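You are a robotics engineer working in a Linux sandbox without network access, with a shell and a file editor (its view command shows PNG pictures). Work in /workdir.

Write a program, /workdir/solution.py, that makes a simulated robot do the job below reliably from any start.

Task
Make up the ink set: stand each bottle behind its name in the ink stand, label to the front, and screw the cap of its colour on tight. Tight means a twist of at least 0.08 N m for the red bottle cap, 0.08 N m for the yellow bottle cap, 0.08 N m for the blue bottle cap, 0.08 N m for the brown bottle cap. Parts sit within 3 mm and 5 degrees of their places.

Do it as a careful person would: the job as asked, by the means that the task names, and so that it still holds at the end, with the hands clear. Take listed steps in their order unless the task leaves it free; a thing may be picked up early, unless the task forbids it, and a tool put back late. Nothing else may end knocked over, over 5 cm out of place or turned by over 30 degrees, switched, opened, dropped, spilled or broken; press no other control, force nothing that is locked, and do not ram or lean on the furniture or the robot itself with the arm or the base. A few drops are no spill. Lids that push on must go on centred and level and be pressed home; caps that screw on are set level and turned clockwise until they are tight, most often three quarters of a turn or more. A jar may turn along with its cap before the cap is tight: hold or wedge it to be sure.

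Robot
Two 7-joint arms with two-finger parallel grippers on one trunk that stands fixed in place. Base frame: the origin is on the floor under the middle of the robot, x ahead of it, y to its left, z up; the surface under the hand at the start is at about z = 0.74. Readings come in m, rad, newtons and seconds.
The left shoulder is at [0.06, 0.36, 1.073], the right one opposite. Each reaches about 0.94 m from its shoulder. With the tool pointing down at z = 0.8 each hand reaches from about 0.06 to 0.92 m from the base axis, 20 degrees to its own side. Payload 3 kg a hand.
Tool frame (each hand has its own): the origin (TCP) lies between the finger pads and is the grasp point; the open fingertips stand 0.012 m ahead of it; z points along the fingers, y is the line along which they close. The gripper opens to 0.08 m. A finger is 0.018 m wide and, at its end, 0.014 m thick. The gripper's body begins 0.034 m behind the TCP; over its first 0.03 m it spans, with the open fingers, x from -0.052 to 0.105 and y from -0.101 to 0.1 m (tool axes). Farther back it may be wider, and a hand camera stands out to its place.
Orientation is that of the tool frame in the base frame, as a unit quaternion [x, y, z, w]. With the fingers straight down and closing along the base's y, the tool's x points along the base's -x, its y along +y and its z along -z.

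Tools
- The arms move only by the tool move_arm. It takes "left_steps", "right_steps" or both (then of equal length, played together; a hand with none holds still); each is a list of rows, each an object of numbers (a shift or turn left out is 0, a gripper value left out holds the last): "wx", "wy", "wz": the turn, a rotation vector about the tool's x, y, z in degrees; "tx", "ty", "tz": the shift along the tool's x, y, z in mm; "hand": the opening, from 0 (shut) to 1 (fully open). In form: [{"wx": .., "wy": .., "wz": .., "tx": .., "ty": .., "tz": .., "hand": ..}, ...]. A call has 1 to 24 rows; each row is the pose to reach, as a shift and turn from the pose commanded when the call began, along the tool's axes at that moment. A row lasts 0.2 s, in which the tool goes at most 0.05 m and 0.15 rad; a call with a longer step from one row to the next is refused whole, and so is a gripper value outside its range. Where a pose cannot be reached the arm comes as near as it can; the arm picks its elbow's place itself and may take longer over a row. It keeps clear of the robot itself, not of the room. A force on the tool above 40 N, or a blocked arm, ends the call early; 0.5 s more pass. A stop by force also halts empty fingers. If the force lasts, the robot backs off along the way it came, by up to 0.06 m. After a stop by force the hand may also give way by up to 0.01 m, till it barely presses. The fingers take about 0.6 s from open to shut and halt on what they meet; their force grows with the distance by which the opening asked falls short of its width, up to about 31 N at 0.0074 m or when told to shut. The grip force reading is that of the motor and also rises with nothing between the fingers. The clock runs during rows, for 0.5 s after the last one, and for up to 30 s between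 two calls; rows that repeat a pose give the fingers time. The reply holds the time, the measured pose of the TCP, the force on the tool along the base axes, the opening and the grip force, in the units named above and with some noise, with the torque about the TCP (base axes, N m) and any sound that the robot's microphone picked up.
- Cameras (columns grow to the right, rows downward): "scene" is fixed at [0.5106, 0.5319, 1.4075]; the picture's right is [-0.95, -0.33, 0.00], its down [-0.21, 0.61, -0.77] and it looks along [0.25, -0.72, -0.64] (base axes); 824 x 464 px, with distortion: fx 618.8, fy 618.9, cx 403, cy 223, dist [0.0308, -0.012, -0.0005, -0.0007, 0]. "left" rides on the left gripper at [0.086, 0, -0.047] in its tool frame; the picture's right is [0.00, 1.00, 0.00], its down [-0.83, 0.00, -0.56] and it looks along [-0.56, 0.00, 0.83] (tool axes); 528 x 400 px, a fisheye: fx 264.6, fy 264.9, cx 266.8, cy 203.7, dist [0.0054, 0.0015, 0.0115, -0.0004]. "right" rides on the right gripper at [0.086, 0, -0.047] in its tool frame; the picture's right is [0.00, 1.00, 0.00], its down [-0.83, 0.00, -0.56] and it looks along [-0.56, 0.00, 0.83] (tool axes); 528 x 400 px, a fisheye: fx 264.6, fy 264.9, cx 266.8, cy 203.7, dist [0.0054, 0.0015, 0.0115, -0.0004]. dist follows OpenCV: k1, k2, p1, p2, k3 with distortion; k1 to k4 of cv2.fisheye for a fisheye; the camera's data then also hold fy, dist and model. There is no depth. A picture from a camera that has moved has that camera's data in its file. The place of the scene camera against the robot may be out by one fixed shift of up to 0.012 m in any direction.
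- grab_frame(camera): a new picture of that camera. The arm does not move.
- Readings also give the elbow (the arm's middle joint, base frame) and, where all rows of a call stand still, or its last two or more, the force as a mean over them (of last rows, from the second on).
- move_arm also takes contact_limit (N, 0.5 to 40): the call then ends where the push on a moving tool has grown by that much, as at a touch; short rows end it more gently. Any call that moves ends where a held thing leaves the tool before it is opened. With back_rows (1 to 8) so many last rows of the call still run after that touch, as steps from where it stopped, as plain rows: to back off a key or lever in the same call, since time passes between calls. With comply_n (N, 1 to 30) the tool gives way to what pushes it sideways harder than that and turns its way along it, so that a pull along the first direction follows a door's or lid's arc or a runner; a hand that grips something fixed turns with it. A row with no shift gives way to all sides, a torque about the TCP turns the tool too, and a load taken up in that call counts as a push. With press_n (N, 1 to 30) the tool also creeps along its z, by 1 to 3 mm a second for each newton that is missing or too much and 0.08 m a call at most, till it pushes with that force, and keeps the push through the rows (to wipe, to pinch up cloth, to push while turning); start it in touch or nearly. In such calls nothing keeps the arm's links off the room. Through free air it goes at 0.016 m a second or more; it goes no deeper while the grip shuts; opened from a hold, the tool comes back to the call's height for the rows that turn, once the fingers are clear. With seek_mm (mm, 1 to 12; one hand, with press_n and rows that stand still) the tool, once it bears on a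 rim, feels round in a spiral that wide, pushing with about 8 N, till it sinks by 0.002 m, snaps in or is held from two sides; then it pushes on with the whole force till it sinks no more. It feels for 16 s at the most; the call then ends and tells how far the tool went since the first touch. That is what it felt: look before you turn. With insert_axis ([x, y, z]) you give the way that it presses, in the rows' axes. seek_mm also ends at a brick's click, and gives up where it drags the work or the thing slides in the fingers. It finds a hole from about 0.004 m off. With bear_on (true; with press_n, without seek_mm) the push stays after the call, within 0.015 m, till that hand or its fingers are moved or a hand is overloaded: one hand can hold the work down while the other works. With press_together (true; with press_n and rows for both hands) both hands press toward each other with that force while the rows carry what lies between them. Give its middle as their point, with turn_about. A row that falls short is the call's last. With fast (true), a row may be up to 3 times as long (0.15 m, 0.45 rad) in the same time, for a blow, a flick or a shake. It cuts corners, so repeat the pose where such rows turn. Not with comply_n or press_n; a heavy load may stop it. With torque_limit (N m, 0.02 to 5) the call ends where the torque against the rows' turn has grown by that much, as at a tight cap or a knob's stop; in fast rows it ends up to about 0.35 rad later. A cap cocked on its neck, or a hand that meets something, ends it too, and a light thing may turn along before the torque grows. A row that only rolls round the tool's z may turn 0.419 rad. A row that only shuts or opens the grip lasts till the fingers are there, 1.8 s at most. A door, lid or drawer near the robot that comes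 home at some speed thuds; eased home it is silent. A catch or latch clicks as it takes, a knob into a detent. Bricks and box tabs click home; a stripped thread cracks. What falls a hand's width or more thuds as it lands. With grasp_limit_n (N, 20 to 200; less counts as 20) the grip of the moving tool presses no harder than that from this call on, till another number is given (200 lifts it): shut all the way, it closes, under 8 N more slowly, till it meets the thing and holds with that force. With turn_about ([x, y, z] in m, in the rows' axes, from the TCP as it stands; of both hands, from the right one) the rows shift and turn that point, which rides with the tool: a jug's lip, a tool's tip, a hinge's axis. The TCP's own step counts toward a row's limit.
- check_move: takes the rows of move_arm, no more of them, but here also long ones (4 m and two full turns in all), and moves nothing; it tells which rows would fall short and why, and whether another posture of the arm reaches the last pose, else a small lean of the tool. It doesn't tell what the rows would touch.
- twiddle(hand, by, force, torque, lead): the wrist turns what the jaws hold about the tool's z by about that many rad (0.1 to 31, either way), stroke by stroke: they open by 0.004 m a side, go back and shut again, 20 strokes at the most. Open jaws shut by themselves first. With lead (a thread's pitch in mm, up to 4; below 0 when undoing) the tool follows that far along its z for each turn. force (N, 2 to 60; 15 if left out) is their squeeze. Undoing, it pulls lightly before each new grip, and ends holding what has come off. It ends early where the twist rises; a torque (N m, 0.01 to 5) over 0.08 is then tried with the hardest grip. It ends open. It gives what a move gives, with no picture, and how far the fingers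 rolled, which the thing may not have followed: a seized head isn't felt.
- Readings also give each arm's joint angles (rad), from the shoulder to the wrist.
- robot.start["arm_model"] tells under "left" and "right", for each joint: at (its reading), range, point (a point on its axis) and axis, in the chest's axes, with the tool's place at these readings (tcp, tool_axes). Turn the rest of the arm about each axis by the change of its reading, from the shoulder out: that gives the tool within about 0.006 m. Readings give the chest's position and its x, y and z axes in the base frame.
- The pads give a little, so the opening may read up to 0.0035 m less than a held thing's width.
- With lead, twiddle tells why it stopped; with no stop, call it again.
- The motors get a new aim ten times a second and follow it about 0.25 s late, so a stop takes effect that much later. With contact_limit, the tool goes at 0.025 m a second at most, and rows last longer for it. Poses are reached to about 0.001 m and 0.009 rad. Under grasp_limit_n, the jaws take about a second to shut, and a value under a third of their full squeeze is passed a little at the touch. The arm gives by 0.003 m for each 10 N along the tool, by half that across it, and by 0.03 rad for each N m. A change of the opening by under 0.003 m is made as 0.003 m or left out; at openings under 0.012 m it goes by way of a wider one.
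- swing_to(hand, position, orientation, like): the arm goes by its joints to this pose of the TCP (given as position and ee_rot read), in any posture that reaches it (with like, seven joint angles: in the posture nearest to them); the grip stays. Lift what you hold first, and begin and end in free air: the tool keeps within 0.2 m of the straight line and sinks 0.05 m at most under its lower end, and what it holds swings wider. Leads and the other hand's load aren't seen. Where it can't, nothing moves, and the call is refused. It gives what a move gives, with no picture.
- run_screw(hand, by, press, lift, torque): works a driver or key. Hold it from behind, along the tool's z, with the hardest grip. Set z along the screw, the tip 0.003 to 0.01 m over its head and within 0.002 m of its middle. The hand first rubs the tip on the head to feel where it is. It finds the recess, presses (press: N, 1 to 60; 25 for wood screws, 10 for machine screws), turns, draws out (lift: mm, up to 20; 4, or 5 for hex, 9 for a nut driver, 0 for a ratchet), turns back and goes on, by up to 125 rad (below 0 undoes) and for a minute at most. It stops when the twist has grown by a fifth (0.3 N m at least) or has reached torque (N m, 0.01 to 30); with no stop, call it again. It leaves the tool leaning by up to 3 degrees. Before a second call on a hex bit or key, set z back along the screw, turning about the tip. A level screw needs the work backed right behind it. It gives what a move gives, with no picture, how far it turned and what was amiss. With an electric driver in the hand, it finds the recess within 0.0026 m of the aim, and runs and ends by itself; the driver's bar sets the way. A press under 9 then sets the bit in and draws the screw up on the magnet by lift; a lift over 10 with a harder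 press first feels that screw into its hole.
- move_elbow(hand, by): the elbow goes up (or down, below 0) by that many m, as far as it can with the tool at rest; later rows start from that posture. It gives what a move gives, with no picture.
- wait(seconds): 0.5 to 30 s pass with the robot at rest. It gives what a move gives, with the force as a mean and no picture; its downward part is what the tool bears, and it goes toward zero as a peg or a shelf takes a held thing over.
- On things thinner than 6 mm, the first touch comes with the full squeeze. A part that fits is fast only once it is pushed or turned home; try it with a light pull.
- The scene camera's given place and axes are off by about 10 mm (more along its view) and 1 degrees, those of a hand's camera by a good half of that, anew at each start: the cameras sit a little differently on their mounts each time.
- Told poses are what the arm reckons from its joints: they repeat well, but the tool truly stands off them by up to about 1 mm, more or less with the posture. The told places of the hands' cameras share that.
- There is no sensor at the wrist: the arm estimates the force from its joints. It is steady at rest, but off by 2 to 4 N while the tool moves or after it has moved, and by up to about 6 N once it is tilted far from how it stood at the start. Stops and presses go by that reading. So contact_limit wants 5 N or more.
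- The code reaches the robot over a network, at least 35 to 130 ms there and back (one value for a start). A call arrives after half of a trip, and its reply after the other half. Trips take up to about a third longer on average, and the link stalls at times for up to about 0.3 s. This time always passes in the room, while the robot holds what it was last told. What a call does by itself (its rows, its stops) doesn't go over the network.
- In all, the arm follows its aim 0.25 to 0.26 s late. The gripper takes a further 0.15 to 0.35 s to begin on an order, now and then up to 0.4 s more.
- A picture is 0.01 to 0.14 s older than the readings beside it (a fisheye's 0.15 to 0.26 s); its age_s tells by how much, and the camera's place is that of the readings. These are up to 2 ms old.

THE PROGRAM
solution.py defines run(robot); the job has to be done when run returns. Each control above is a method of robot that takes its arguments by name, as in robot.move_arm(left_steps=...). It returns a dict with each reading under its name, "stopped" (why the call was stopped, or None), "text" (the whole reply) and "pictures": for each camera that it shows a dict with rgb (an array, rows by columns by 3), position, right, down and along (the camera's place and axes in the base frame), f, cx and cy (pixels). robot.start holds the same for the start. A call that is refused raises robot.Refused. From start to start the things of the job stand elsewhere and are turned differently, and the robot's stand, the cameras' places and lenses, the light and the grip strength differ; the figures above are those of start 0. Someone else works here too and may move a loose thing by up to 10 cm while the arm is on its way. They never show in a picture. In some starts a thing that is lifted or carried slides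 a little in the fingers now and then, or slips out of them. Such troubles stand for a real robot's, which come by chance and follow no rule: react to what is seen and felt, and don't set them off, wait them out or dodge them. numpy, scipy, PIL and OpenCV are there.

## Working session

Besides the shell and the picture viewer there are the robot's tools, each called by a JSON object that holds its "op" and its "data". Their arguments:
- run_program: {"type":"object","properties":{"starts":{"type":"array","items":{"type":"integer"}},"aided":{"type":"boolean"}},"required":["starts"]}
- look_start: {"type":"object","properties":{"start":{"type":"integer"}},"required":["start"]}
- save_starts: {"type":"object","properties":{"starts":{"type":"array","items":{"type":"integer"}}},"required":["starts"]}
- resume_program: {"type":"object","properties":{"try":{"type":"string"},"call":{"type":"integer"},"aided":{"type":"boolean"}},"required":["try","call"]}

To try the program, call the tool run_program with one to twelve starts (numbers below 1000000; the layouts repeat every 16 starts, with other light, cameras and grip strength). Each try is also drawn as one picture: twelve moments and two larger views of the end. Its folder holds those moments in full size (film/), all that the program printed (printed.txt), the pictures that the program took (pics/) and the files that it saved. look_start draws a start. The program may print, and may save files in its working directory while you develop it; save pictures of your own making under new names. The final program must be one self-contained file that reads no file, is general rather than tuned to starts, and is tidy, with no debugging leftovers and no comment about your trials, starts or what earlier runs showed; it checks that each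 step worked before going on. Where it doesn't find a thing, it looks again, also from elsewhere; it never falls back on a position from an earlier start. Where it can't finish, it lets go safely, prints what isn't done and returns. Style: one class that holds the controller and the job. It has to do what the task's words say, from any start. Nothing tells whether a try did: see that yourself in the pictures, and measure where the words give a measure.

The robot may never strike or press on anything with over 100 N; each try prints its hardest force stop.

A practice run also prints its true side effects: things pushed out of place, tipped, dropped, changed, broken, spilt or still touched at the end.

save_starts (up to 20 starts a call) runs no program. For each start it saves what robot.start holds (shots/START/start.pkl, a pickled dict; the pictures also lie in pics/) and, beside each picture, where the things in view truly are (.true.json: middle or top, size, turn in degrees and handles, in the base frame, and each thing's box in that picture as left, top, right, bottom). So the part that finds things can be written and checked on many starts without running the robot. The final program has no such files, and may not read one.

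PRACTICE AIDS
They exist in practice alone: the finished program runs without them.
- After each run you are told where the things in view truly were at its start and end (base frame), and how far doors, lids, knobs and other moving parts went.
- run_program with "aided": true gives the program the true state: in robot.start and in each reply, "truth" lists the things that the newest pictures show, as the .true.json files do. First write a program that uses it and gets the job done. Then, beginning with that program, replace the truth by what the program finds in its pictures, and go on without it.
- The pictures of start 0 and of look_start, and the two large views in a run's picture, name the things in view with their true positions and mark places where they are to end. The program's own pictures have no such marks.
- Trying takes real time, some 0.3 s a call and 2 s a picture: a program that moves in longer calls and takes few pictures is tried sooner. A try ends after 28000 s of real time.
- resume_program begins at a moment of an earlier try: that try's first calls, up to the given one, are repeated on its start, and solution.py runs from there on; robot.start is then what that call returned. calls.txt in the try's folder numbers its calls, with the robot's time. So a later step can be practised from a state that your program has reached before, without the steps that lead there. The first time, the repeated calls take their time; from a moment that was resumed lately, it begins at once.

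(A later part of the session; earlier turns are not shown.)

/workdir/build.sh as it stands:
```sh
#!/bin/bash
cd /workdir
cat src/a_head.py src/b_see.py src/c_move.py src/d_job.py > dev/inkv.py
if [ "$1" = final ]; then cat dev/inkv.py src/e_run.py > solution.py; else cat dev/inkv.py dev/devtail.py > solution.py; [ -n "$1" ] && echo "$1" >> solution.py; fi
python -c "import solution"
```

{"op": "run_program", "data": {"starts": [467,469,470,471,472,473,474,475,476,477,478,479]}}

```text
start 467: the program ran to its end; ended at 889 s after 486 calls; force stops 0; side effects: none; picture: runs/042_start467/film.png
truly, at the start (base frame, m): madder ink bottle middle [0.627, 0.294, 0.775], turned 61.0 degrees; weld ink bottle middle [0.664, 0.088, 0.775], turned -2.0 degrees; woad ink bottle middle [0.697, 0.241, 0.775], turned -74.0 degrees; walnut ink bottle middle [0.792, 0.208, 0.775], turned -83.0 degrees; red bottle cap middle [0.592, -0.137, 0.748], turned -122.0 degrees; yellow bottle cap middle [0.614, 0.032, 0.748], turned -63.0 degrees; blue bottle cap middle [0.621, -0.212, 0.748], turned 28.0 degrees; brown bottle cap middle [0.694, -0.067, 0.748], turned 133.0 degrees; brush yoke middle [0.67, 0.47, 0.745], turned -87.0 degrees; pine brush head middle [0.8, 0.378, 0.786], turned -90.0 degrees; hemp brush head middle [0.8, 0.419, 0.786], turned -90.0 degrees; ink stand middle [0.78, 0.03, 0.754], turned -90.0 degrees; flax brush head middle [0.8, 0.46, 0.786], turned -90.0 degrees; heather brush head middle [0.8, 0.501, 0.786], turned -90.0 degrees
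truly, at the end (base frame, m): madder ink bottle middle [0.78, 0.108, 0.783], turned -92.0 degrees; weld ink bottle middle [0.78, 0.056, 0.783], turned -90.0 degrees; woad ink bottle middle [0.78, 0.004, 0.783], turned -92.0 degrees; walnut ink bottle middle [0.78, -0.048, 0.783], turned -92.0 degrees; red bottle cap middle [0.78, 0.108, 0.813], turned -102.0 degrees; yellow bottle cap middle [0.78, 0.056, 0.813], turned -53.0 degrees; blue bottle cap middle [0.78, 0.004, 0.813], turned 46.0 degrees; brown bottle cap middle [0.78, -0.048, 0.813], turned 131.0 degrees; brush yoke middle [0.67, 0.47, 0.745], turned -87.0 degrees; grooved cheek middle [0.61, -0.635, 0.75], turned -90.0 degrees; grooved cheek middle [0.658, -0.635, 0.75], turned 90.0 degrees; mould divider middle [0.74, -0.565, 0.75], turned -87.0 degrees; flax brush head middle [0.8, 0.46, 0.786], turned -90.0 degrees; heather brush head middle [0.8, 0.501, 0.786], turned -90.0 degrees; hemp brush head middle [0.8, 0.419, 0.786], turned -90.0 degrees; rush brush head middle [0.8, 0.542, 0.786], turned -90.0 degrees
{'SLID ': 1, 'TRUE SLIDE': 0, 'DROPPED': 1, 'NO ROUTE': 0, 'NOT SEEN': 0, 'PICK = False': 1, 'LOOK_FROM': 4, 'LOWER': 8, 'TURN_OVER': 0} The ink set is made up.

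start 469: the program ran to its end; ended at 820 s after 443 calls; force stops 0; side effects: none; picture: runs/042_start469/film.png
truly, at the start (base frame, m): madder ink bottle middle [0.595, 0.221, 0.775], turned -78.0 degrees; weld ink bottle middle [0.64, 0.018, 0.775], turned 90.0 degrees; woad ink bottle middle [0.616, 0.125, 0.775], turned -85.0 degrees; walnut ink bottle middle [0.766, 0.24, 0.775], turned -70.0 degrees; red bottle cap middle [0.678, -0.217, 0.748], turned -115.0 degrees; yellow bottle cap middle [0.715, -0.096, 0.748], turned -152.0 degrees; blue bottle cap middle [0.761, -0.201, 0.748], turned -146.0 degrees; brown bottle cap middle [0.616, -0.12, 0.748], turned -62.0 degrees
truly, at the end (base frame, m): madder ink bottle middle [0.78, 0.109, 0.783], turned -92.0 degrees; weld ink bottle middle [0.78, 0.057, 0.783], turned -92.0 degrees; woad ink bottle middle [0.78, 0.005, 0.783], turned -92.0 degrees; walnut ink bottle middle [0.78, -0.047, 0.783], turned -92.0 degrees; red bottle cap middle [0.78, 0.109, 0.813], turned -106.0 degrees; yellow bottle cap middle [0.78, 0.057, 0.813], turned 177.0 degrees; blue bottle cap middle [0.78, 0.005, 0.813], turned -127.0 degrees; brown bottle cap middle [0.78, -0.047, 0.813], turned -63.0 degrees; brush yoke middle [0.67, 0.47, 0.745], turned -87.0 degrees; grooved cheek middle [0.61, -0.635, 0.75], turned -90.0 degrees; grooved cheek middle [0.658, -0.635, 0.75], turned 90.0 degrees; mould divider middle [0.74, -0.565, 0.75], turned -87.0 degrees; flax brush head middle [0.8, 0.46, 0.786], turned -90.0 degrees; heather brush head middle [0.8, 0.501, 0.786], turned -90.0 degrees; hemp brush head middle [0.8, 0.419, 0.786], turned -90.0 degrees; rush brush head middle [0.8, 0.542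, 0.786], turned -90.0 degrees
{'SLID ': 1, 'TRUE SLIDE': 0, 'DROPPED': 0, 'NO ROUTE': 0, 'NOT SEEN': 0, 'PICK = False': 0, 'LOOK_FROM': 2, 'LOWER': 10, 'TURN_OVER': 0} The ink set is made up.

start 470: the program ran to its end; ended at 893 s after 505 calls; force stops 0; side effects: none; picture: runs/042_start470/film.png
truly, at the start (base frame, m): madder ink bottle middle [0.64, 0.273, 0.775], turned -63.0 degrees; weld ink bottle middle [0.63, 0.062, 0.775], turned 86.0 degrees; woad ink bottle middle [0.555, 0.076, 0.775], turned -57.0 degrees; walnut ink bottle middle [0.618, 0.152, 0.775], turned -63.0 degrees; red bottle cap middle [0.727, -0.161, 0.748], turned 138.0 degrees; yellow bottle cap middle [0.603, -0.01, 0.748], turned -32.0 degrees; blue bottle cap middle [0.561, -0.149, 0.748], turned -42.0 degrees; brown bottle cap middle [0.631, -0.157, 0.748], turned -88.0 degrees; ink stand middle [0.73, 0.03, 0.754], turned -90.0 degrees; pine brush head middle [0.75, 0.378, 0.786], turned -90.0 degrees; brush yoke middle [0.62, 0.47, 0.745], turned -87.0 degrees; hemp brush head middle [0.75, 0.419, 0.786], turned -90.0 degrees
truly, at the end (base frame, m): madder ink bottle middle [0.73, 0.108, 0.783], turned -92.0 degrees; weld ink bottle middle [0.73, 0.056, 0.783], turned -91.0 degrees; woad ink bottle middle [0.73, 0.004, 0.783], turned -92.0 degrees; walnut ink bottle middle [0.73, -0.048, 0.783], turned -92.0 degrees; red bottle cap middle [0.73, 0.108, 0.813], turned 116.0 degrees; yellow bottle cap middle [0.73, 0.056, 0.813], turned -24.0 degrees; blue bottle cap middle [0.73, 0.004, 0.813], turned -35.0 degrees; brown bottle cap middle [0.73, -0.048, 0.813], turned -80.0 degrees; brush yoke middle [0.62, 0.47, 0.745], turned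 -87.0 degrees; grooved cheek middle [0.56, -0.635, 0.75], turned -90.0 degrees; grooved cheek middle [0.608, -0.635, 0.75], turned 90.0 degrees; heather brush head middle [0.75, 0.501, 0.786], turned -90.0 degrees; flax brush head middle [0.75, 0.46, 0.786], turned -90.0 degrees; mould divider middle [0.69, -0.565, 0.75], turned -87.0 degrees; rush brush head middle [0.75, 0.542, 0.786], turned -90.0 degrees; hemp brush head middle [0.75, 0.419, 0.786], turned -90.0 degrees
{'SLID ': 1, 'TRUE SLIDE': 0, 'DROPPED': 2, 'NO ROUTE': 0, 'NOT SEEN': 0, 'PICK = False': 0, 'LOOK_FROM': 5, 'LOWER': 11, 'TURN_OVER': 0} The ink set is made up.

start 471: the program ran to its end; ended at 973 s after 563 calls; force stops 0; side effects: none; picture: runs/042_start471/film.png
truly, at the start (base frame, m): madder ink bottle middle [0.771, 0.314, 0.775], turned -107.0 degrees; weld ink bottle middle [0.738, 0.083, 0.775], turned -97.0 degrees; woad ink bottle middle [0.684, 0.223, 0.775], turned -108.0 degrees; walnut ink bottle middle [0.842, 0.288, 0.775], turned -31.0 degrees; red bottle cap middle [0.799, -0.156, 0.748], turned 117.0 degrees; yellow bottle cap middle [0.736, -0.069, 0.748], turned 17.0 degrees; blue bottle cap middle [0.793, -0.23, 0.748], turned 31.0 degrees; brown bottle cap middle [0.677, -0.169, 0.748], turned -114.0 degrees; pine brush head middle [0.85, 0.378, 0.786], turned -90.0 degrees; brush yoke middle [0.72, 0.47, 0.745], turned -87.0 degrees; hemp brush head middle [0.85, 0.419, 0.786], turned -90.0 degrees; flax brush head middle [0.85, 0.46, 0.786], turned -90.0 degrees; mould divider middle [0.79, -0.565, 0.75], turned -87.0 degrees; heather brush head middle [0.85, 0.501, 0.786], turned -90.0 degrees; ink stand middle [0.83, 0.03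, 0.754], turned -90.0 degrees; grooved cheek middle [0.66, -0.635, 0.75], turned -90.0 degrees
truly, at the end (base frame, m): madder ink bottle middle [0.83, 0.108, 0.783], turned -92.0 degrees; weld ink bottle middle [0.83, 0.056, 0.783], turned -92.0 degrees; woad ink bottle middle [0.83, 0.004, 0.783], turned -92.0 degrees; walnut ink bottle middle [0.83, -0.048, 0.783], turned -92.0 degrees; red bottle cap middle [0.83, 0.108, 0.813], turned 94.0 degrees; yellow bottle cap middle [0.83, 0.056, 0.813], turned 5.0 degrees; blue bottle cap middle [0.83, 0.004, 0.813], turned 49.0 degrees; brown bottle cap middle [0.83, -0.048, 0.813], turned -115.0 degrees; grooved cheek middle [0.66, -0.635, 0.75], turned -90.0 degrees; brush yoke middle [0.72, 0.47, 0.745], turned -87.0 degrees; grooved cheek middle [0.708, -0.635, 0.75], turned 90.0 degrees; mould divider middle [0.79, -0.565, 0.75], turned -87.0 degrees; flax brush head middle [0.85, 0.46, 0.786], turned -90.0 degrees; heather brush head middle [0.85, 0.501, 0.786], turned -90.0 degrees; mould divider middle [0.79, -0.612, 0.75], turned -92.0 degrees; hemp brush head middle [0.85, 0.419, 0.786], turned -90.0 degrees
{'SLID ': 0, 'TRUE SLIDE': 0, 'DROPPED': 0, 'NO ROUTE': 0, 'NOT SEEN': 0, 'PICK = False': 0, 'LOOK_FROM': 5, 'LOWER': 10, 'TURN_OVER': 0} The ink set is made up.

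start 472: the program ran to its end; ended at 758 s after 439 calls; force stops 0; side effects: none; picture: runs/042_start472/film.png
truly, at the start (base frame, m): madder ink bottle middle [0.601, 0.28, 0.775], turned -64.0 degrees; weld ink bottle middle [0.619, 0.034, 0.775], turned -90.0 degrees; woad ink bottle middle [0.707, 0.152, 0.775], turned -158.0 degrees; walnut ink bottle middle [0.678, 0.302, 0.775], turned -113.0 degrees; red bottle cap middle [0.674, -0.159, 0.748], turned -79.0 degrees; yellow bottle cap middle [0.697, 0.016, 0.748], turned 152.0 degrees; blue bottle cap middle [0.817, -0.134, 0.748], turned -107.0 degrees; brown bottle cap middle [0.645, -0.066, 0.748], turned -60.0 degrees; mould divider middle [0.74, -0.515, 0.75], turned -87.0 degrees; brush yoke middle [0.67, 0.52, 0.745], turned -87.0 degrees; pine brush head middle [0.8, 0.428, 0.786], turned -90.0 degrees
truly, at the end (base frame, m): madder ink bottle middle [0.78, 0.158, 0.783], turned -92.0 degrees; weld ink bottle middle [0.78, 0.106, 0.783], turned -92.0 degrees; woad ink bottle middle [0.78, 0.054, 0.783], turned -92.0 degrees; walnut ink bottle middle [0.78, 0.002, 0.783], turned -92.0 degrees; red bottle cap middle [0.78, 0.158, 0.813], turned -61.0 degrees; yellow bottle cap middle [0.78, 0.106, 0.813], turned 130.0 degrees; blue bottle cap middle [0.78, 0.054, 0.813], turned -99.0 degrees; brown bottle cap middle [0.78, 0.002, 0.813], turned -62.0 degrees; grooved cheek middle [0.61, -0.585, 0.75], turned -90.0 degrees; grooved cheek middle [0.658, -0.585, 0.75], turned 90.0 degrees; mould divider middle [0.74, -0.515, 0.75], turned -87.0 degrees; mould divider middle [0.74, -0.562, 0.75], turned -92.0 degrees; hemp brush head middle [0.8, 0.469, 0.786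], turned -90.0 degrees; flax brush head middle [0.8, 0.51, 0.786], turned -90.0 degrees; pine brush head middle [0.8, 0.428, 0.786], turned -90.0 degrees; mould divider middle [0.74, -0.609, 0.75], turned -88.0 degrees
{'SLID ': 1, 'TRUE SLIDE': 0, 'DROPPED': 0, 'NO ROUTE': 0, 'NOT SEEN': 0, 'PICK = False': 1, 'LOOK_FROM': 9, 'LOWER': 11, 'TURN_OVER': 0} The ink set is made up.

start 473: the program ran to its end; ended at 876 s after 497 calls; force stops 0; side effects: none; picture: runs/042_start473/film.png
truly, at the start (base frame, m): madder ink bottle middle [0.738, 0.264, 0.775], turned 104.0 degrees; weld ink bottle middle [0.594, 0.071, 0.775], turned -171.0 degrees; woad ink bottle middle [0.586, 0.157, 0.775], turned -71.0 degrees; walnut ink bottle middle [0.729, 0.185, 0.775], turned -138.0 degrees; red bottle cap middle [0.54, -0.23, 0.748], turned -81.0 degrees; yellow bottle cap middle [0.622, -0.065, 0.748], turned 94.0 degrees; blue bottle cap middle [0.691, -0.271, 0.748], turned -46.0 degrees; brown bottle cap middle [0.57, -0.108, 0.748], turned -76.0 degrees; pine brush head middle [0.75, 0.328, 0.786], turned -90.0 degrees; brush yoke middle [0.62, 0.42, 0.745], turned -87.0 degrees; hemp brush head middle [0.75, 0.369, 0.786], turned -90.0 degrees; ink stand middle [0.73, -0.02, 0.754], turned -90.0 degrees; flax brush head middle [0.75, 0.41, 0.786], turned -90.0 degrees; heather brush head middle [0.75, 0.451, 0.786], turned -90.0 degrees
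truly, at the end (base frame, m): madder ink bottle middle [0.73, 0.058, 0.783], turned -92.0 degrees; weld ink bottle middle [0.73, 0.006, 0.783], turned -92.0 degrees; woad ink bottle middle [0.73, -0.046, 0.783], turned -92.0 degrees; walnut ink bottle middle [0.73, -0.098, 0.783], turned -92.0 degrees; red bottle cap middle [0.73, 0.058, 0.813], turned -72.0 degrees; yellow bottle cap middle [0.73, 0.006, 0.813], turned 102.0 degrees; blue bottle cap middle [0.73, -0.046, 0.813], turned -28.0 degrees; brown bottle cap middle [0.73, -0.098, 0.813], turned -87.0 degrees; brush yoke middle [0.62, 0.42, 0.745], turned -87.0 degrees; rush brush head middle [0.75, 0.492, 0.786], turned -90.0 degrees; heather brush head middle [0.75, 0.451, 0.786], turned -90.0 degrees; flax brush head middle [0.75, 0.41, 0.786], turned -90.0 degrees; grooved cheek middle [0.56, -0.685, 0.75], turned -90.0 degrees; hemp brush head middle [0.75, 0.369, 0.786], turned -90.0 degrees; grooved cheek middle [0.608, -0.685, 0.75], turned 90.0 degrees; mould divider middle [0.69, -0.615, 0.75], turned -87.0 degrees
{'SLID ': 0, 'TRUE SLIDE': 0, 'DROPPED': 0, 'NO ROUTE': 0, 'NOT SEEN': 0, 'PICK = False': 0, 'LOOK_FROM': 6, 'LOWER': 11, 'TURN_OVER': 0} The ink set is made up.

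start 474: the program ran to its end; ended at 774 s after 433 calls; force stops 0; side effects: none; picture: runs/042_start474/film.png
truly, at the start (base frame, m): madder ink bottle middle [0.735, 0.281, 0.775], turned -71.0 degrees; weld ink bottle middle [0.674, -0.01, 0.775], turned -103.0 degrees; woad ink bottle middle [0.65, 0.148, 0.775], turned 40.0 degrees; walnut ink bottle middle [0.82, 0.23, 0.775], turned -90.0 degrees; red bottle cap middle [0.6, -0.161, 0.748], turned -115.0 degrees; yellow bottle cap middle [0.692, -0.146, 0.748], turned 71.0 degrees; blue bottle cap middle [0.752, -0.259, 0.748], turned -95.0 degrees; brown bottle cap middle [0.644, -0.218, 0.748], turned -64.0 degrees; brush yoke middle [0.67, 0.42, 0.745], turned -87.0 degrees; pine brush head middle [0.8, 0.328, 0.786], turned -90.0 degrees; hemp brush head middle [0.8, 0.369, 0.786], turned -90.0 degrees; ink stand middle [0.78, -0.02, 0.754], turned -90.0 degrees; flax brush head middle [0.8, 0.41, 0.786], turned -90.0 degrees; heather brush head middle [0.8, 0.451, 0.786], turned -90.0 degrees; rush brush head middle [0.8, 0.492, 0.786], turned -90.0 degrees
truly, at the end (base frame, m): madder ink bottle middle [0.78, 0.058, 0.783], turned -92.0 degrees; weld ink bottle middle [0.78, 0.006, 0.783], turned -92.0 degrees; woad ink bottle middle [0.78, -0.046, 0.783], turned -92.0 degrees; walnut ink bottle middle [0.78, -0.098, 0.783], turned -92.0 degrees; red bottle cap middle [0.78, 0.058, 0.813], turned -96.0 degrees; yellow bottle cap middle [0.78, 0.006, 0.813], turned 79.0 degrees; blue bottle cap middle [0.78, -0.046, 0.813], turned -86.0 degrees; brown bottle cap middle [0.78, -0.098, 0.813], turned -56.0 degrees; brush yoke middle [0.67, 0.42, 0.745], turned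 -87.0 degrees; grooved cheek middle [0.61, -0.685, 0.75], turned -90.0 degrees; grooved cheek middle [0.658, -0.685, 0.75], turned 90.0 degrees; rush brush head middle [0.8, 0.492, 0.786], turned -90.0 degrees; heather brush head middle [0.8, 0.451, 0.786], turned -90.0 degrees; flax brush head middle [0.8, 0.41, 0.786], turned -90.0 degrees; mould divider middle [0.74, -0.615, 0.75], turned -87.0 degrees; hemp brush head middle [0.8, 0.369, 0.786], turned -90.0 degrees
{'SLID ': 1, 'TRUE SLIDE': 0, 'DROPPED': 0, 'NO ROUTE': 0, 'NOT SEEN': 0, 'PICK = False': 0, 'LOOK_FROM': 6, 'LOWER': 9, 'TURN_OVER': 0} The ink set is made up.

start 475: the program ran to its end; ended at 773 s after 419 calls; force stops 0; side effects: none; picture: runs/042_start475/film.png
truly, at the start (base frame, m): madder ink bottle middle [0.692, 0.36, 0.775], turned -110.0 degrees; weld ink bottle middle [0.7, 0.142, 0.775], turned 102.0 degrees; woad ink bottle middle [0.66, 0.254, 0.775], turned -92.0 degrees; walnut ink bottle middle [0.724, 0.25, 0.775], turned -108.0 degrees; red bottle cap middle [0.641, -0.197, 0.748], turned -86.0 degrees; yellow bottle cap middle [0.665, 0.038, 0.748], turned -65.0 degrees; blue bottle cap middle [0.721, -0.121, 0.748], turned -122.0 degrees; brown bottle cap middle [0.627, -0.022, 0.748], turned -94.0 degrees; pine brush head middle [0.8, 0.428, 0.786], turned -90.0 degrees; hemp brush head middle [0.8, 0.469, 0.786], turned -90.0 degrees; brush yoke middle [0.67, 0.52, 0.745], turned -87.0 degrees; flax brush head middle [0.8, 0.51, 0.786], turned -90.0 degrees; heather brush head middle [0.8, 0.551, 0.786], turned -90.0 degrees; ink stand middle [0.78, 0.08, 0.754], turned -90.0 degrees; rush brush head middle [0.8, 0.592, 0.786], turned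 -90.0 degrees; ink set leaflet middle [0.964, 0.095, 0.873], turned -96.0 degrees
truly, at the end (base frame, m): madder ink bottle middle [0.78, 0.158, 0.783], turned -92.0 degrees; weld ink bottle middle [0.78, 0.106, 0.783], turned -91.0 degrees; woad ink bottle middle [0.78, 0.054, 0.783], turned -92.0 degrees; walnut ink bottle middle [0.78, 0.002, 0.783], turned -92.0 degrees; red bottle cap middle [0.78, 0.158, 0.813], turned -68.0 degrees; yellow bottle cap middle [0.78, 0.106, 0.813], turned -66.0 degrees; blue bottle cap middle [0.78, 0.054, 0.813], turned -103.0 degrees; brown bottle cap middle [0.78, 0.002, 0.813], turned -96.0 degrees; grooved cheek middle [0.61, -0.585, 0.75], turned -90.0 degrees; brush yoke middle [0.67, 0.52, 0.745], turned -87.0 degrees; grooved cheek middle [0.658, -0.585, 0.75], turned 90.0 degrees; mould divider middle [0.74, -0.515, 0.75], turned -87.0 degrees; mould divider middle [0.74, -0.562, 0.75], turned -92.0 degrees; hemp brush head middle [0.8, 0.469, 0.786], turned -90.0 degrees; flax brush head middle [0.8, 0.51, 0.786], turned -90.0 degrees; pine brush head middle [0.8, 0.428, 0.786], turned -90.0 degrees
{'SLID ': 0, 'TRUE SLIDE': 0, 'DROPPED': 0, 'NO ROUTE': 0, 'NOT SEEN': 0, 'PICK = False': 0, 'LOOK_FROM': 5, 'LOWER': 8, 'TURN_OVER': 0} The ink set is made up.

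start 476: the program ran to its end; ended at 1347 s after 906 calls; force stops 0; side effects: none; picture: runs/042_start476/film.png
truly, at the start (base frame, m): madder ink bottle middle [0.72, 0.286, 0.775], turned -82.0 degrees; weld ink bottle middle [0.784, 0.037, 0.775], turned 145.0 degrees; woad ink bottle middle [0.706, 0.167, 0.775], turned 29.0 degrees; walnut ink bottle middle [0.82, 0.186, 0.775], turned -58.0 degrees; red bottle cap middle [0.698, -0.221, 0.748], turned -116.0 degrees; yellow bottle cap middle [0.825, -0.143, 0.748], turned -105.0 degrees; blue bottle cap middle [0.702, -0.061, 0.748], turned -105.0 degrees; brown bottle cap middle [0.809, -0.09, 0.748], turned -110.0 degrees; brush yoke middle [0.77, 0.47, 0.745], turned -87.0 degrees
truly, at the end (base frame, m): madder ink bottle middle [0.88, 0.108, 0.783], turned -92.0 degrees; weld ink bottle middle [0.88, 0.056, 0.783], turned -92.0 degrees; woad ink bottle middle [0.88, 0.004, 0.783], turned -92.0 degrees; walnut ink bottle middle [0.879, -0.048, 0.783], turned -91.0 degrees; red bottle cap middle [0.88, 0.108, 0.813], turned -97.0 degrees; yellow bottle cap middle [0.88, 0.056, 0.813], turned -106.0 degrees; blue bottle cap middle [0.88, 0.004, 0.813], turned -107.0 degrees; brown bottle cap middle [0.879, -0.048, 0.813], turned -72.0 degrees; grooved cheek middle [0.71, -0.635, 0.75], turned -90.0 degrees; brush yoke middle [0.77, 0.47, 0.745], turned -87.0 degrees; grooved cheek middle [0.758, -0.635, 0.75], turned 90.0 degrees
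{'SLID ': 0, 'TRUE SLIDE': 0, 'DROPPED': 0, 'NO ROUTE': 0, 'NOT SEEN': 0, 'PICK = False': 1, 'LOOK_FROM': 5, 'LOWER': 12, 'TURN_OVER': 0} The ink set is made up.

start 477: the program ran to its end; ended at 923 s after 515 calls; force stops 0; side effects: none; picture: runs/042_start477/film.png
truly, at the start (base frame, m): madder ink bottle middle [0.605, 0.345, 0.775], turned 37.0 degrees; weld ink bottle middle [0.55, 0.034, 0.775], turned -122.0 degrees; woad ink bottle middle [0.631, 0.199, 0.775], turned -122.0 degrees; walnut ink bottle middle [0.734, 0.272, 0.775], turned -108.0 degrees; red bottle cap middle [0.629, -0.177, 0.748], turned -53.0 degrees; yellow bottle cap middle [0.627, 0.054, 0.748], turned 144.0 degrees; blue bottle cap middle [0.659, -0.038, 0.748], turned -119.0 degrees; brown bottle cap middle [0.561, -0.094, 0.748], turned -116.0 degrees; pine brush head middle [0.75, 0.428, 0.786], turned -90.0 degrees; brush yoke middle [0.62, 0.52, 0.745], turned -87.0 degrees; hemp brush head middle [0.75, 0.469, 0.786], turned -90.0 degrees; ink stand middle [0.73, 0.08, 0.754], turned -90.0 degrees; flax brush head middle [0.75, 0.51, 0.786], turned -90.0 degrees; heather brush head middle [0.75, 0.551, 0.786], turned -90.0 degrees; rush brush head middle [0.75, 0.592, 0.786], turned -90.0 degrees
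truly, at the end (base frame, m): madder ink bottle middle [0.73, 0.158, 0.783], turned -92.0 degrees; weld ink bottle middle [0.73, 0.106, 0.783], turned -92.0 degrees; woad ink bottle middle [0.73, 0.054, 0.783], turned -92.0 degrees; walnut ink bottle middle [0.73, 0.002, 0.783], turned -92.0 degrees; red bottle cap middle [0.73, 0.158, 0.813], turned -35.0 degrees; yellow bottle cap middle [0.73, 0.106, 0.813], turned 141.0 degrees; blue bottle cap middle [0.73, 0.054, 0.813], turned -110.0 degrees; brown bottle cap middle [0.73, 0.002, 0.813], turned -118.0 degrees; grooved cheek middle [0.56, -0.585, 0.75], turned -90.0 degrees; brush yoke middle [0.62, 0.52, 0.745], turned -87.0 degrees; grooved cheek middle [0.608, -0.585, 0.75], turned 90.0 degrees; mould divider middle [0.69, -0.515, 0.75], turned -87.0 degrees; hemp brush head middle [0.75, 0.469, 0.786], turned -90.0 degrees; flax brush head middle [0.75, 0.51, 0.786], turned -90.0 degrees; mould divider middle [0.69, -0.562, 0.75], turned -92.0 degrees; pine brush head middle [0.75, 0.428, 0.786], turned -90.0 degrees
{'SLID ': 0, 'TRUE SLIDE': 0, 'DROPPED': 0, 'NO ROUTE': 0, 'NOT SEEN': 0, 'PICK = False': 1, 'LOOK_FROM': 5, 'LOWER': 10, 'TURN_OVER': 0} The ink set is made up.

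start 478: the program ran to its end; ended at 841 s after 457 calls; force stops 0; side effects: none; picture: runs/042_start478/film.png
truly, at the start (base frame, m): madder ink bottle middle [0.653, 0.148, 0.775], turned -67.0 degrees; weld ink bottle middle [0.667, -0.013, 0.775], turned -16.0 degrees; woad ink bottle middle [0.711, 0.051, 0.775], turned -68.0 degrees; walnut ink bottle middle [0.751, 0.16, 0.775], turned -98.0 degrees; red bottle cap middle [0.621, -0.232, 0.748], turned 45.0 degrees; yellow bottle cap middle [0.709, -0.091, 0.748], turned -24.0 degrees; blue bottle cap middle [0.65, -0.161, 0.748], turned 116.0 degrees; brown bottle cap middle [0.702, -0.299, 0.748], turned -114.0 degrees; pine brush head middle [0.8, 0.278, 0.786], turned -90.0 degrees; brush yoke middle [0.67, 0.37, 0.745], turned -87.0 degrees; hemp brush head middle [0.8, 0.319, 0.786], turned -90.0 degrees; flax brush head middle [0.8, 0.36, 0.786], turned -90.0 degrees; ink stand middle [0.78, -0.07, 0.754], turned -90.0 degrees; heather brush head middle [0.8, 0.401, 0.786], turned -90.0 degrees; rush brush head middle [0.8, 0.442, 0.786], turned -90.0 degrees
truly, at the end (base frame, m): madder ink bottle middle [0.78, 0.008, 0.783], turned -92.0 degrees; weld ink bottle middle [0.78, -0.044, 0.783], turned -92.0 degrees; woad ink bottle middle [0.78, -0.096, 0.783], turned -92.0 degrees; walnut ink bottle middle [0.78, -0.148, 0.783], turned -92.0 degrees; red bottle cap middle [0.78, 0.008, 0.813], turned 64.0 degrees; yellow bottle cap middle [0.78, -0.044, 0.813], turned -6.0 degrees; blue bottle cap middle [0.78, -0.096, 0.813], turned 115.0 degrees; brown bottle cap middle [0.78, -0.148, 0.813], turned -110.0 degrees; brush yoke middle [0.67, 0.37, 0.745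], turned -87.0 degrees; rush brush head middle [0.8, 0.442, 0.786], turned -90.0 degrees; heather brush head middle [0.8, 0.401, 0.786], turned -90.0 degrees; grooved cheek middle [0.61, -0.735, 0.75], turned -90.0 degrees; flax brush head middle [0.8, 0.36, 0.786], turned -90.0 degrees; grooved cheek middle [0.658, -0.735, 0.75], turned 90.0 degrees; mould divider middle [0.74, -0.665, 0.75], turned -87.0 degrees; hemp brush head middle [0.8, 0.319, 0.786], turned -90.0 degrees
{'SLID ': 1, 'TRUE SLIDE': 0, 'DROPPED': 0, 'NO ROUTE': 0, 'NOT SEEN': 0, 'PICK = False': 0, 'LOOK_FROM': 2, 'LOWER': 12, 'TURN_OVER': 0} The ink set is made up.

start 479: the program ran to its end; ended at 712 s after 413 calls; force stops 0; side effects: none; picture: runs/042_start479/film.png
truly, at the start (base frame, m): madder ink bottle middle [0.702, 0.283, 0.775], turned -79.0 degrees; weld ink bottle middle [0.668, -0.006, 0.775], turned -117.0 degrees; woad ink bottle middle [0.693, 0.126, 0.775], turned -90.0 degrees; walnut ink bottle middle [0.758, 0.215, 0.775], turned -85.0 degrees; red bottle cap middle [0.598, -0.081, 0.748], turned -87.0 degrees; yellow bottle cap middle [0.603, -0.014, 0.748], turned 153.0 degrees; blue bottle cap middle [0.714, -0.09, 0.748], turned -50.0 degrees; brown bottle cap middle [0.737, -0.174, 0.748], turned -125.0 degrees; pine brush head middle [0.8, 0.378, 0.786], turned -90.0 degrees; brush yoke middle [0.67, 0.47, 0.745], turned -87.0 degrees; hemp brush head middle [0.8, 0.419, 0.786], turned -90.0 degrees; flax brush head middle [0.8, 0.46, 0.786], turned -90.0 degrees; heather brush head middle [0.8, 0.501, 0.786], turned -90.0 degrees
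truly, at the end (base frame, m): madder ink bottle middle [0.78, 0.108, 0.783], turned -92.0 degrees; weld ink bottle middle [0.78, 0.056, 0.783], turned -92.0 degrees; woad ink bottle middle [0.78, 0.004, 0.783], turned -92.0 degrees; walnut ink bottle middle [0.78, -0.048, 0.783], turned -92.0 degrees; red bottle cap middle [0.78, 0.108, 0.813], turned -69.0 degrees; yellow bottle cap middle [0.78, 0.056, 0.813], turned 160.0 degrees; blue bottle cap middle [0.78, 0.004, 0.813], turned -21.0 degrees; brown bottle cap middle [0.78, -0.048, 0.813], turned -127.0 degrees; brush yoke middle [0.67, 0.47, 0.745], turned -87.0 degrees; grooved cheek middle [0.61, -0.635, 0.75], turned -90.0 degrees; grooved cheek middle [0.658, -0.635, 0.75], turned 90.0 degrees; mould divider middle [0.74, -0.565, 0.75], turned -87.0 degrees; flax brush head middle [0.8, 0.46, 0.786], turned -90.0 degrees; heather brush head middle [0.8, 0.501, 0.786], turned -90.0 degrees; hemp brush head middle [0.8, 0.419, 0.786], turned -90.0 degrees; rush brush head middle [0.8, 0.542, 0.786], turned -90.0 degrees
{'SLID ': 2, 'TRUE SLIDE': 0, 'DROPPED': 0, 'NO ROUTE': 0, 'NOT SEEN': 0, 'PICK = False': 0, 'LOOK_FROM': 4, 'LOWER': 11, 'TURN_OVER': 0} The ink set is made up.
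```

```bash
cd /workdir && for r in 467 470; do grep -B2 -A5 DROPPED runs/042_start$r/trace.txt | cut -c1-150; echo; done; grep -h " SLID" runs/042_*/trace.txt | cut -c1-80; grep -c TWISTS runs/042_*/trace.txt | cut -d: -f2 | tr '\n' ' '; cp -r src src_v29; ./build.sh final; awk 'length>100' solution.py; md5sum solution.py
```

```text
 215.9  CARRY red bottle minx -153 top 17 len 225 high 0 mid 0
 222.3  MOVE left False [680.6 229.7 826.3   9.8   0.3   0. ] err [-20.6  25.8  -0.3] [ -0.3  -0.1 -82.8] F [0.4, 1.3, -0.7] Tz 0.01 op 0.0 stopped in
 222.3  DROPPED red bottle [660.  255.5 826.  -73.    0.2   0. ] 0.0
 225.2  NOTE view35 red bottle None -> [655.6 259.2 740. ] -97.3255
 225.2  RECOVER red bottle = None 
 225.2  PLAN (red bottle) = plan(red bottle left home [655.6 259.2 810.4 -67.3  15.    0. ] -> [780.2 107.7 818.4  30.   15.    0. ]) cpu 0.0
 231.2   measure view37 red bottle fit([656.  259.6 739.9] h-97.2 tilt[ 0. -0.] n44 1.00)
 235.2   measure view38 red bottle fit([656.6 259.5 739.8] h-97.0 tilt[ 0. -0.] n44 1.00)

 114.9  CARRY yellow bottle minx -100 top 44 len 230 high 0 mid 100
 121.4  MOVE left False [730.4  55.  852.3  -0.7   0.1   0. ] err [-66.2   3.   -2.1] [ -0.3  -0.  -67.6] F [1.1, -0.6, -1.3] Tz -0.06 op 0.0 stopped 
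 121.4  DROPPED yellow bottle [664.2  58.  850.2 -68.2   0.1   0. ] 0.0
 124.4  NOTE view18 yellow bottle None -> [658.   58.9 740. ] -67.3056
 124.4  RECOVER red bottle = None 
 124.4  RECOVER yellow bottle = None 
 124.4  RECOVER blue bottle = None 
 124.4  RECOVER brown bottle = None 
--
 171.9  PICK = True 
 173.3  MOVE right False [618.8 151.5 826.6  47.2   8.    0. ] err [ 0.2  0.  -0.3] [ 0.1  0.2 -0.1] F [-0.5, -0.7, 0.3] Tz 0.01 op 0.0 stopped in row
 173.3  DROPPED brown bottle [619.  151.5 826.3  47.2   8.    0. ] 0.0
 176.1  NOTE view27 brown bottle None -> [617.3 150.9 740. ] 30.0500
 176.1  RECOVER red bottle = None 
 176.1  RECOVER yellow bottle = None 
 176.1  RECOVER brown bottle = None 
 176.1  PLAN (red bottle,yellow bottle,brown bottle) = plan(red bottle left home [640.4 272.2 808.5  27.3   0.    0. ] -> [731.2 107.5 816.5  -0.7   0

 243.1  SLID view39 [-0.6 -0.3 -2.5] [-0.   0.  -2.3]
 211.0  SLID view30 [ 1.  -0.9 -7.6] [-0.   0.   2.5]
 201.0  SLID view31 [-0.5  0.  -0.4] [-0.  0.  4.]
 183.3  SLID view33 [-0.1  0.2 -0.5] [ 0.   0.  -3.3]
 154.2  SLID view24 [-1.2  0.4 -0.8] [-0.  0. -0.]
 180.0  SLID view25 [-0.1  0.1 -0.2] [ 0.   0.  -4.3]
 103.7  SLID view17 [-0.6 -0.1 -0. ] [ 0.  -0.  -4.7]
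 108.4  SLID view18 [ 0.9  0.4 -1.2] [ 0.  -0.  -0.2]
4 4 4 4 4 4 4 4 4 4 4 4 426f59b44fb966a68d67b4f10ab1a90c  solution.py
```

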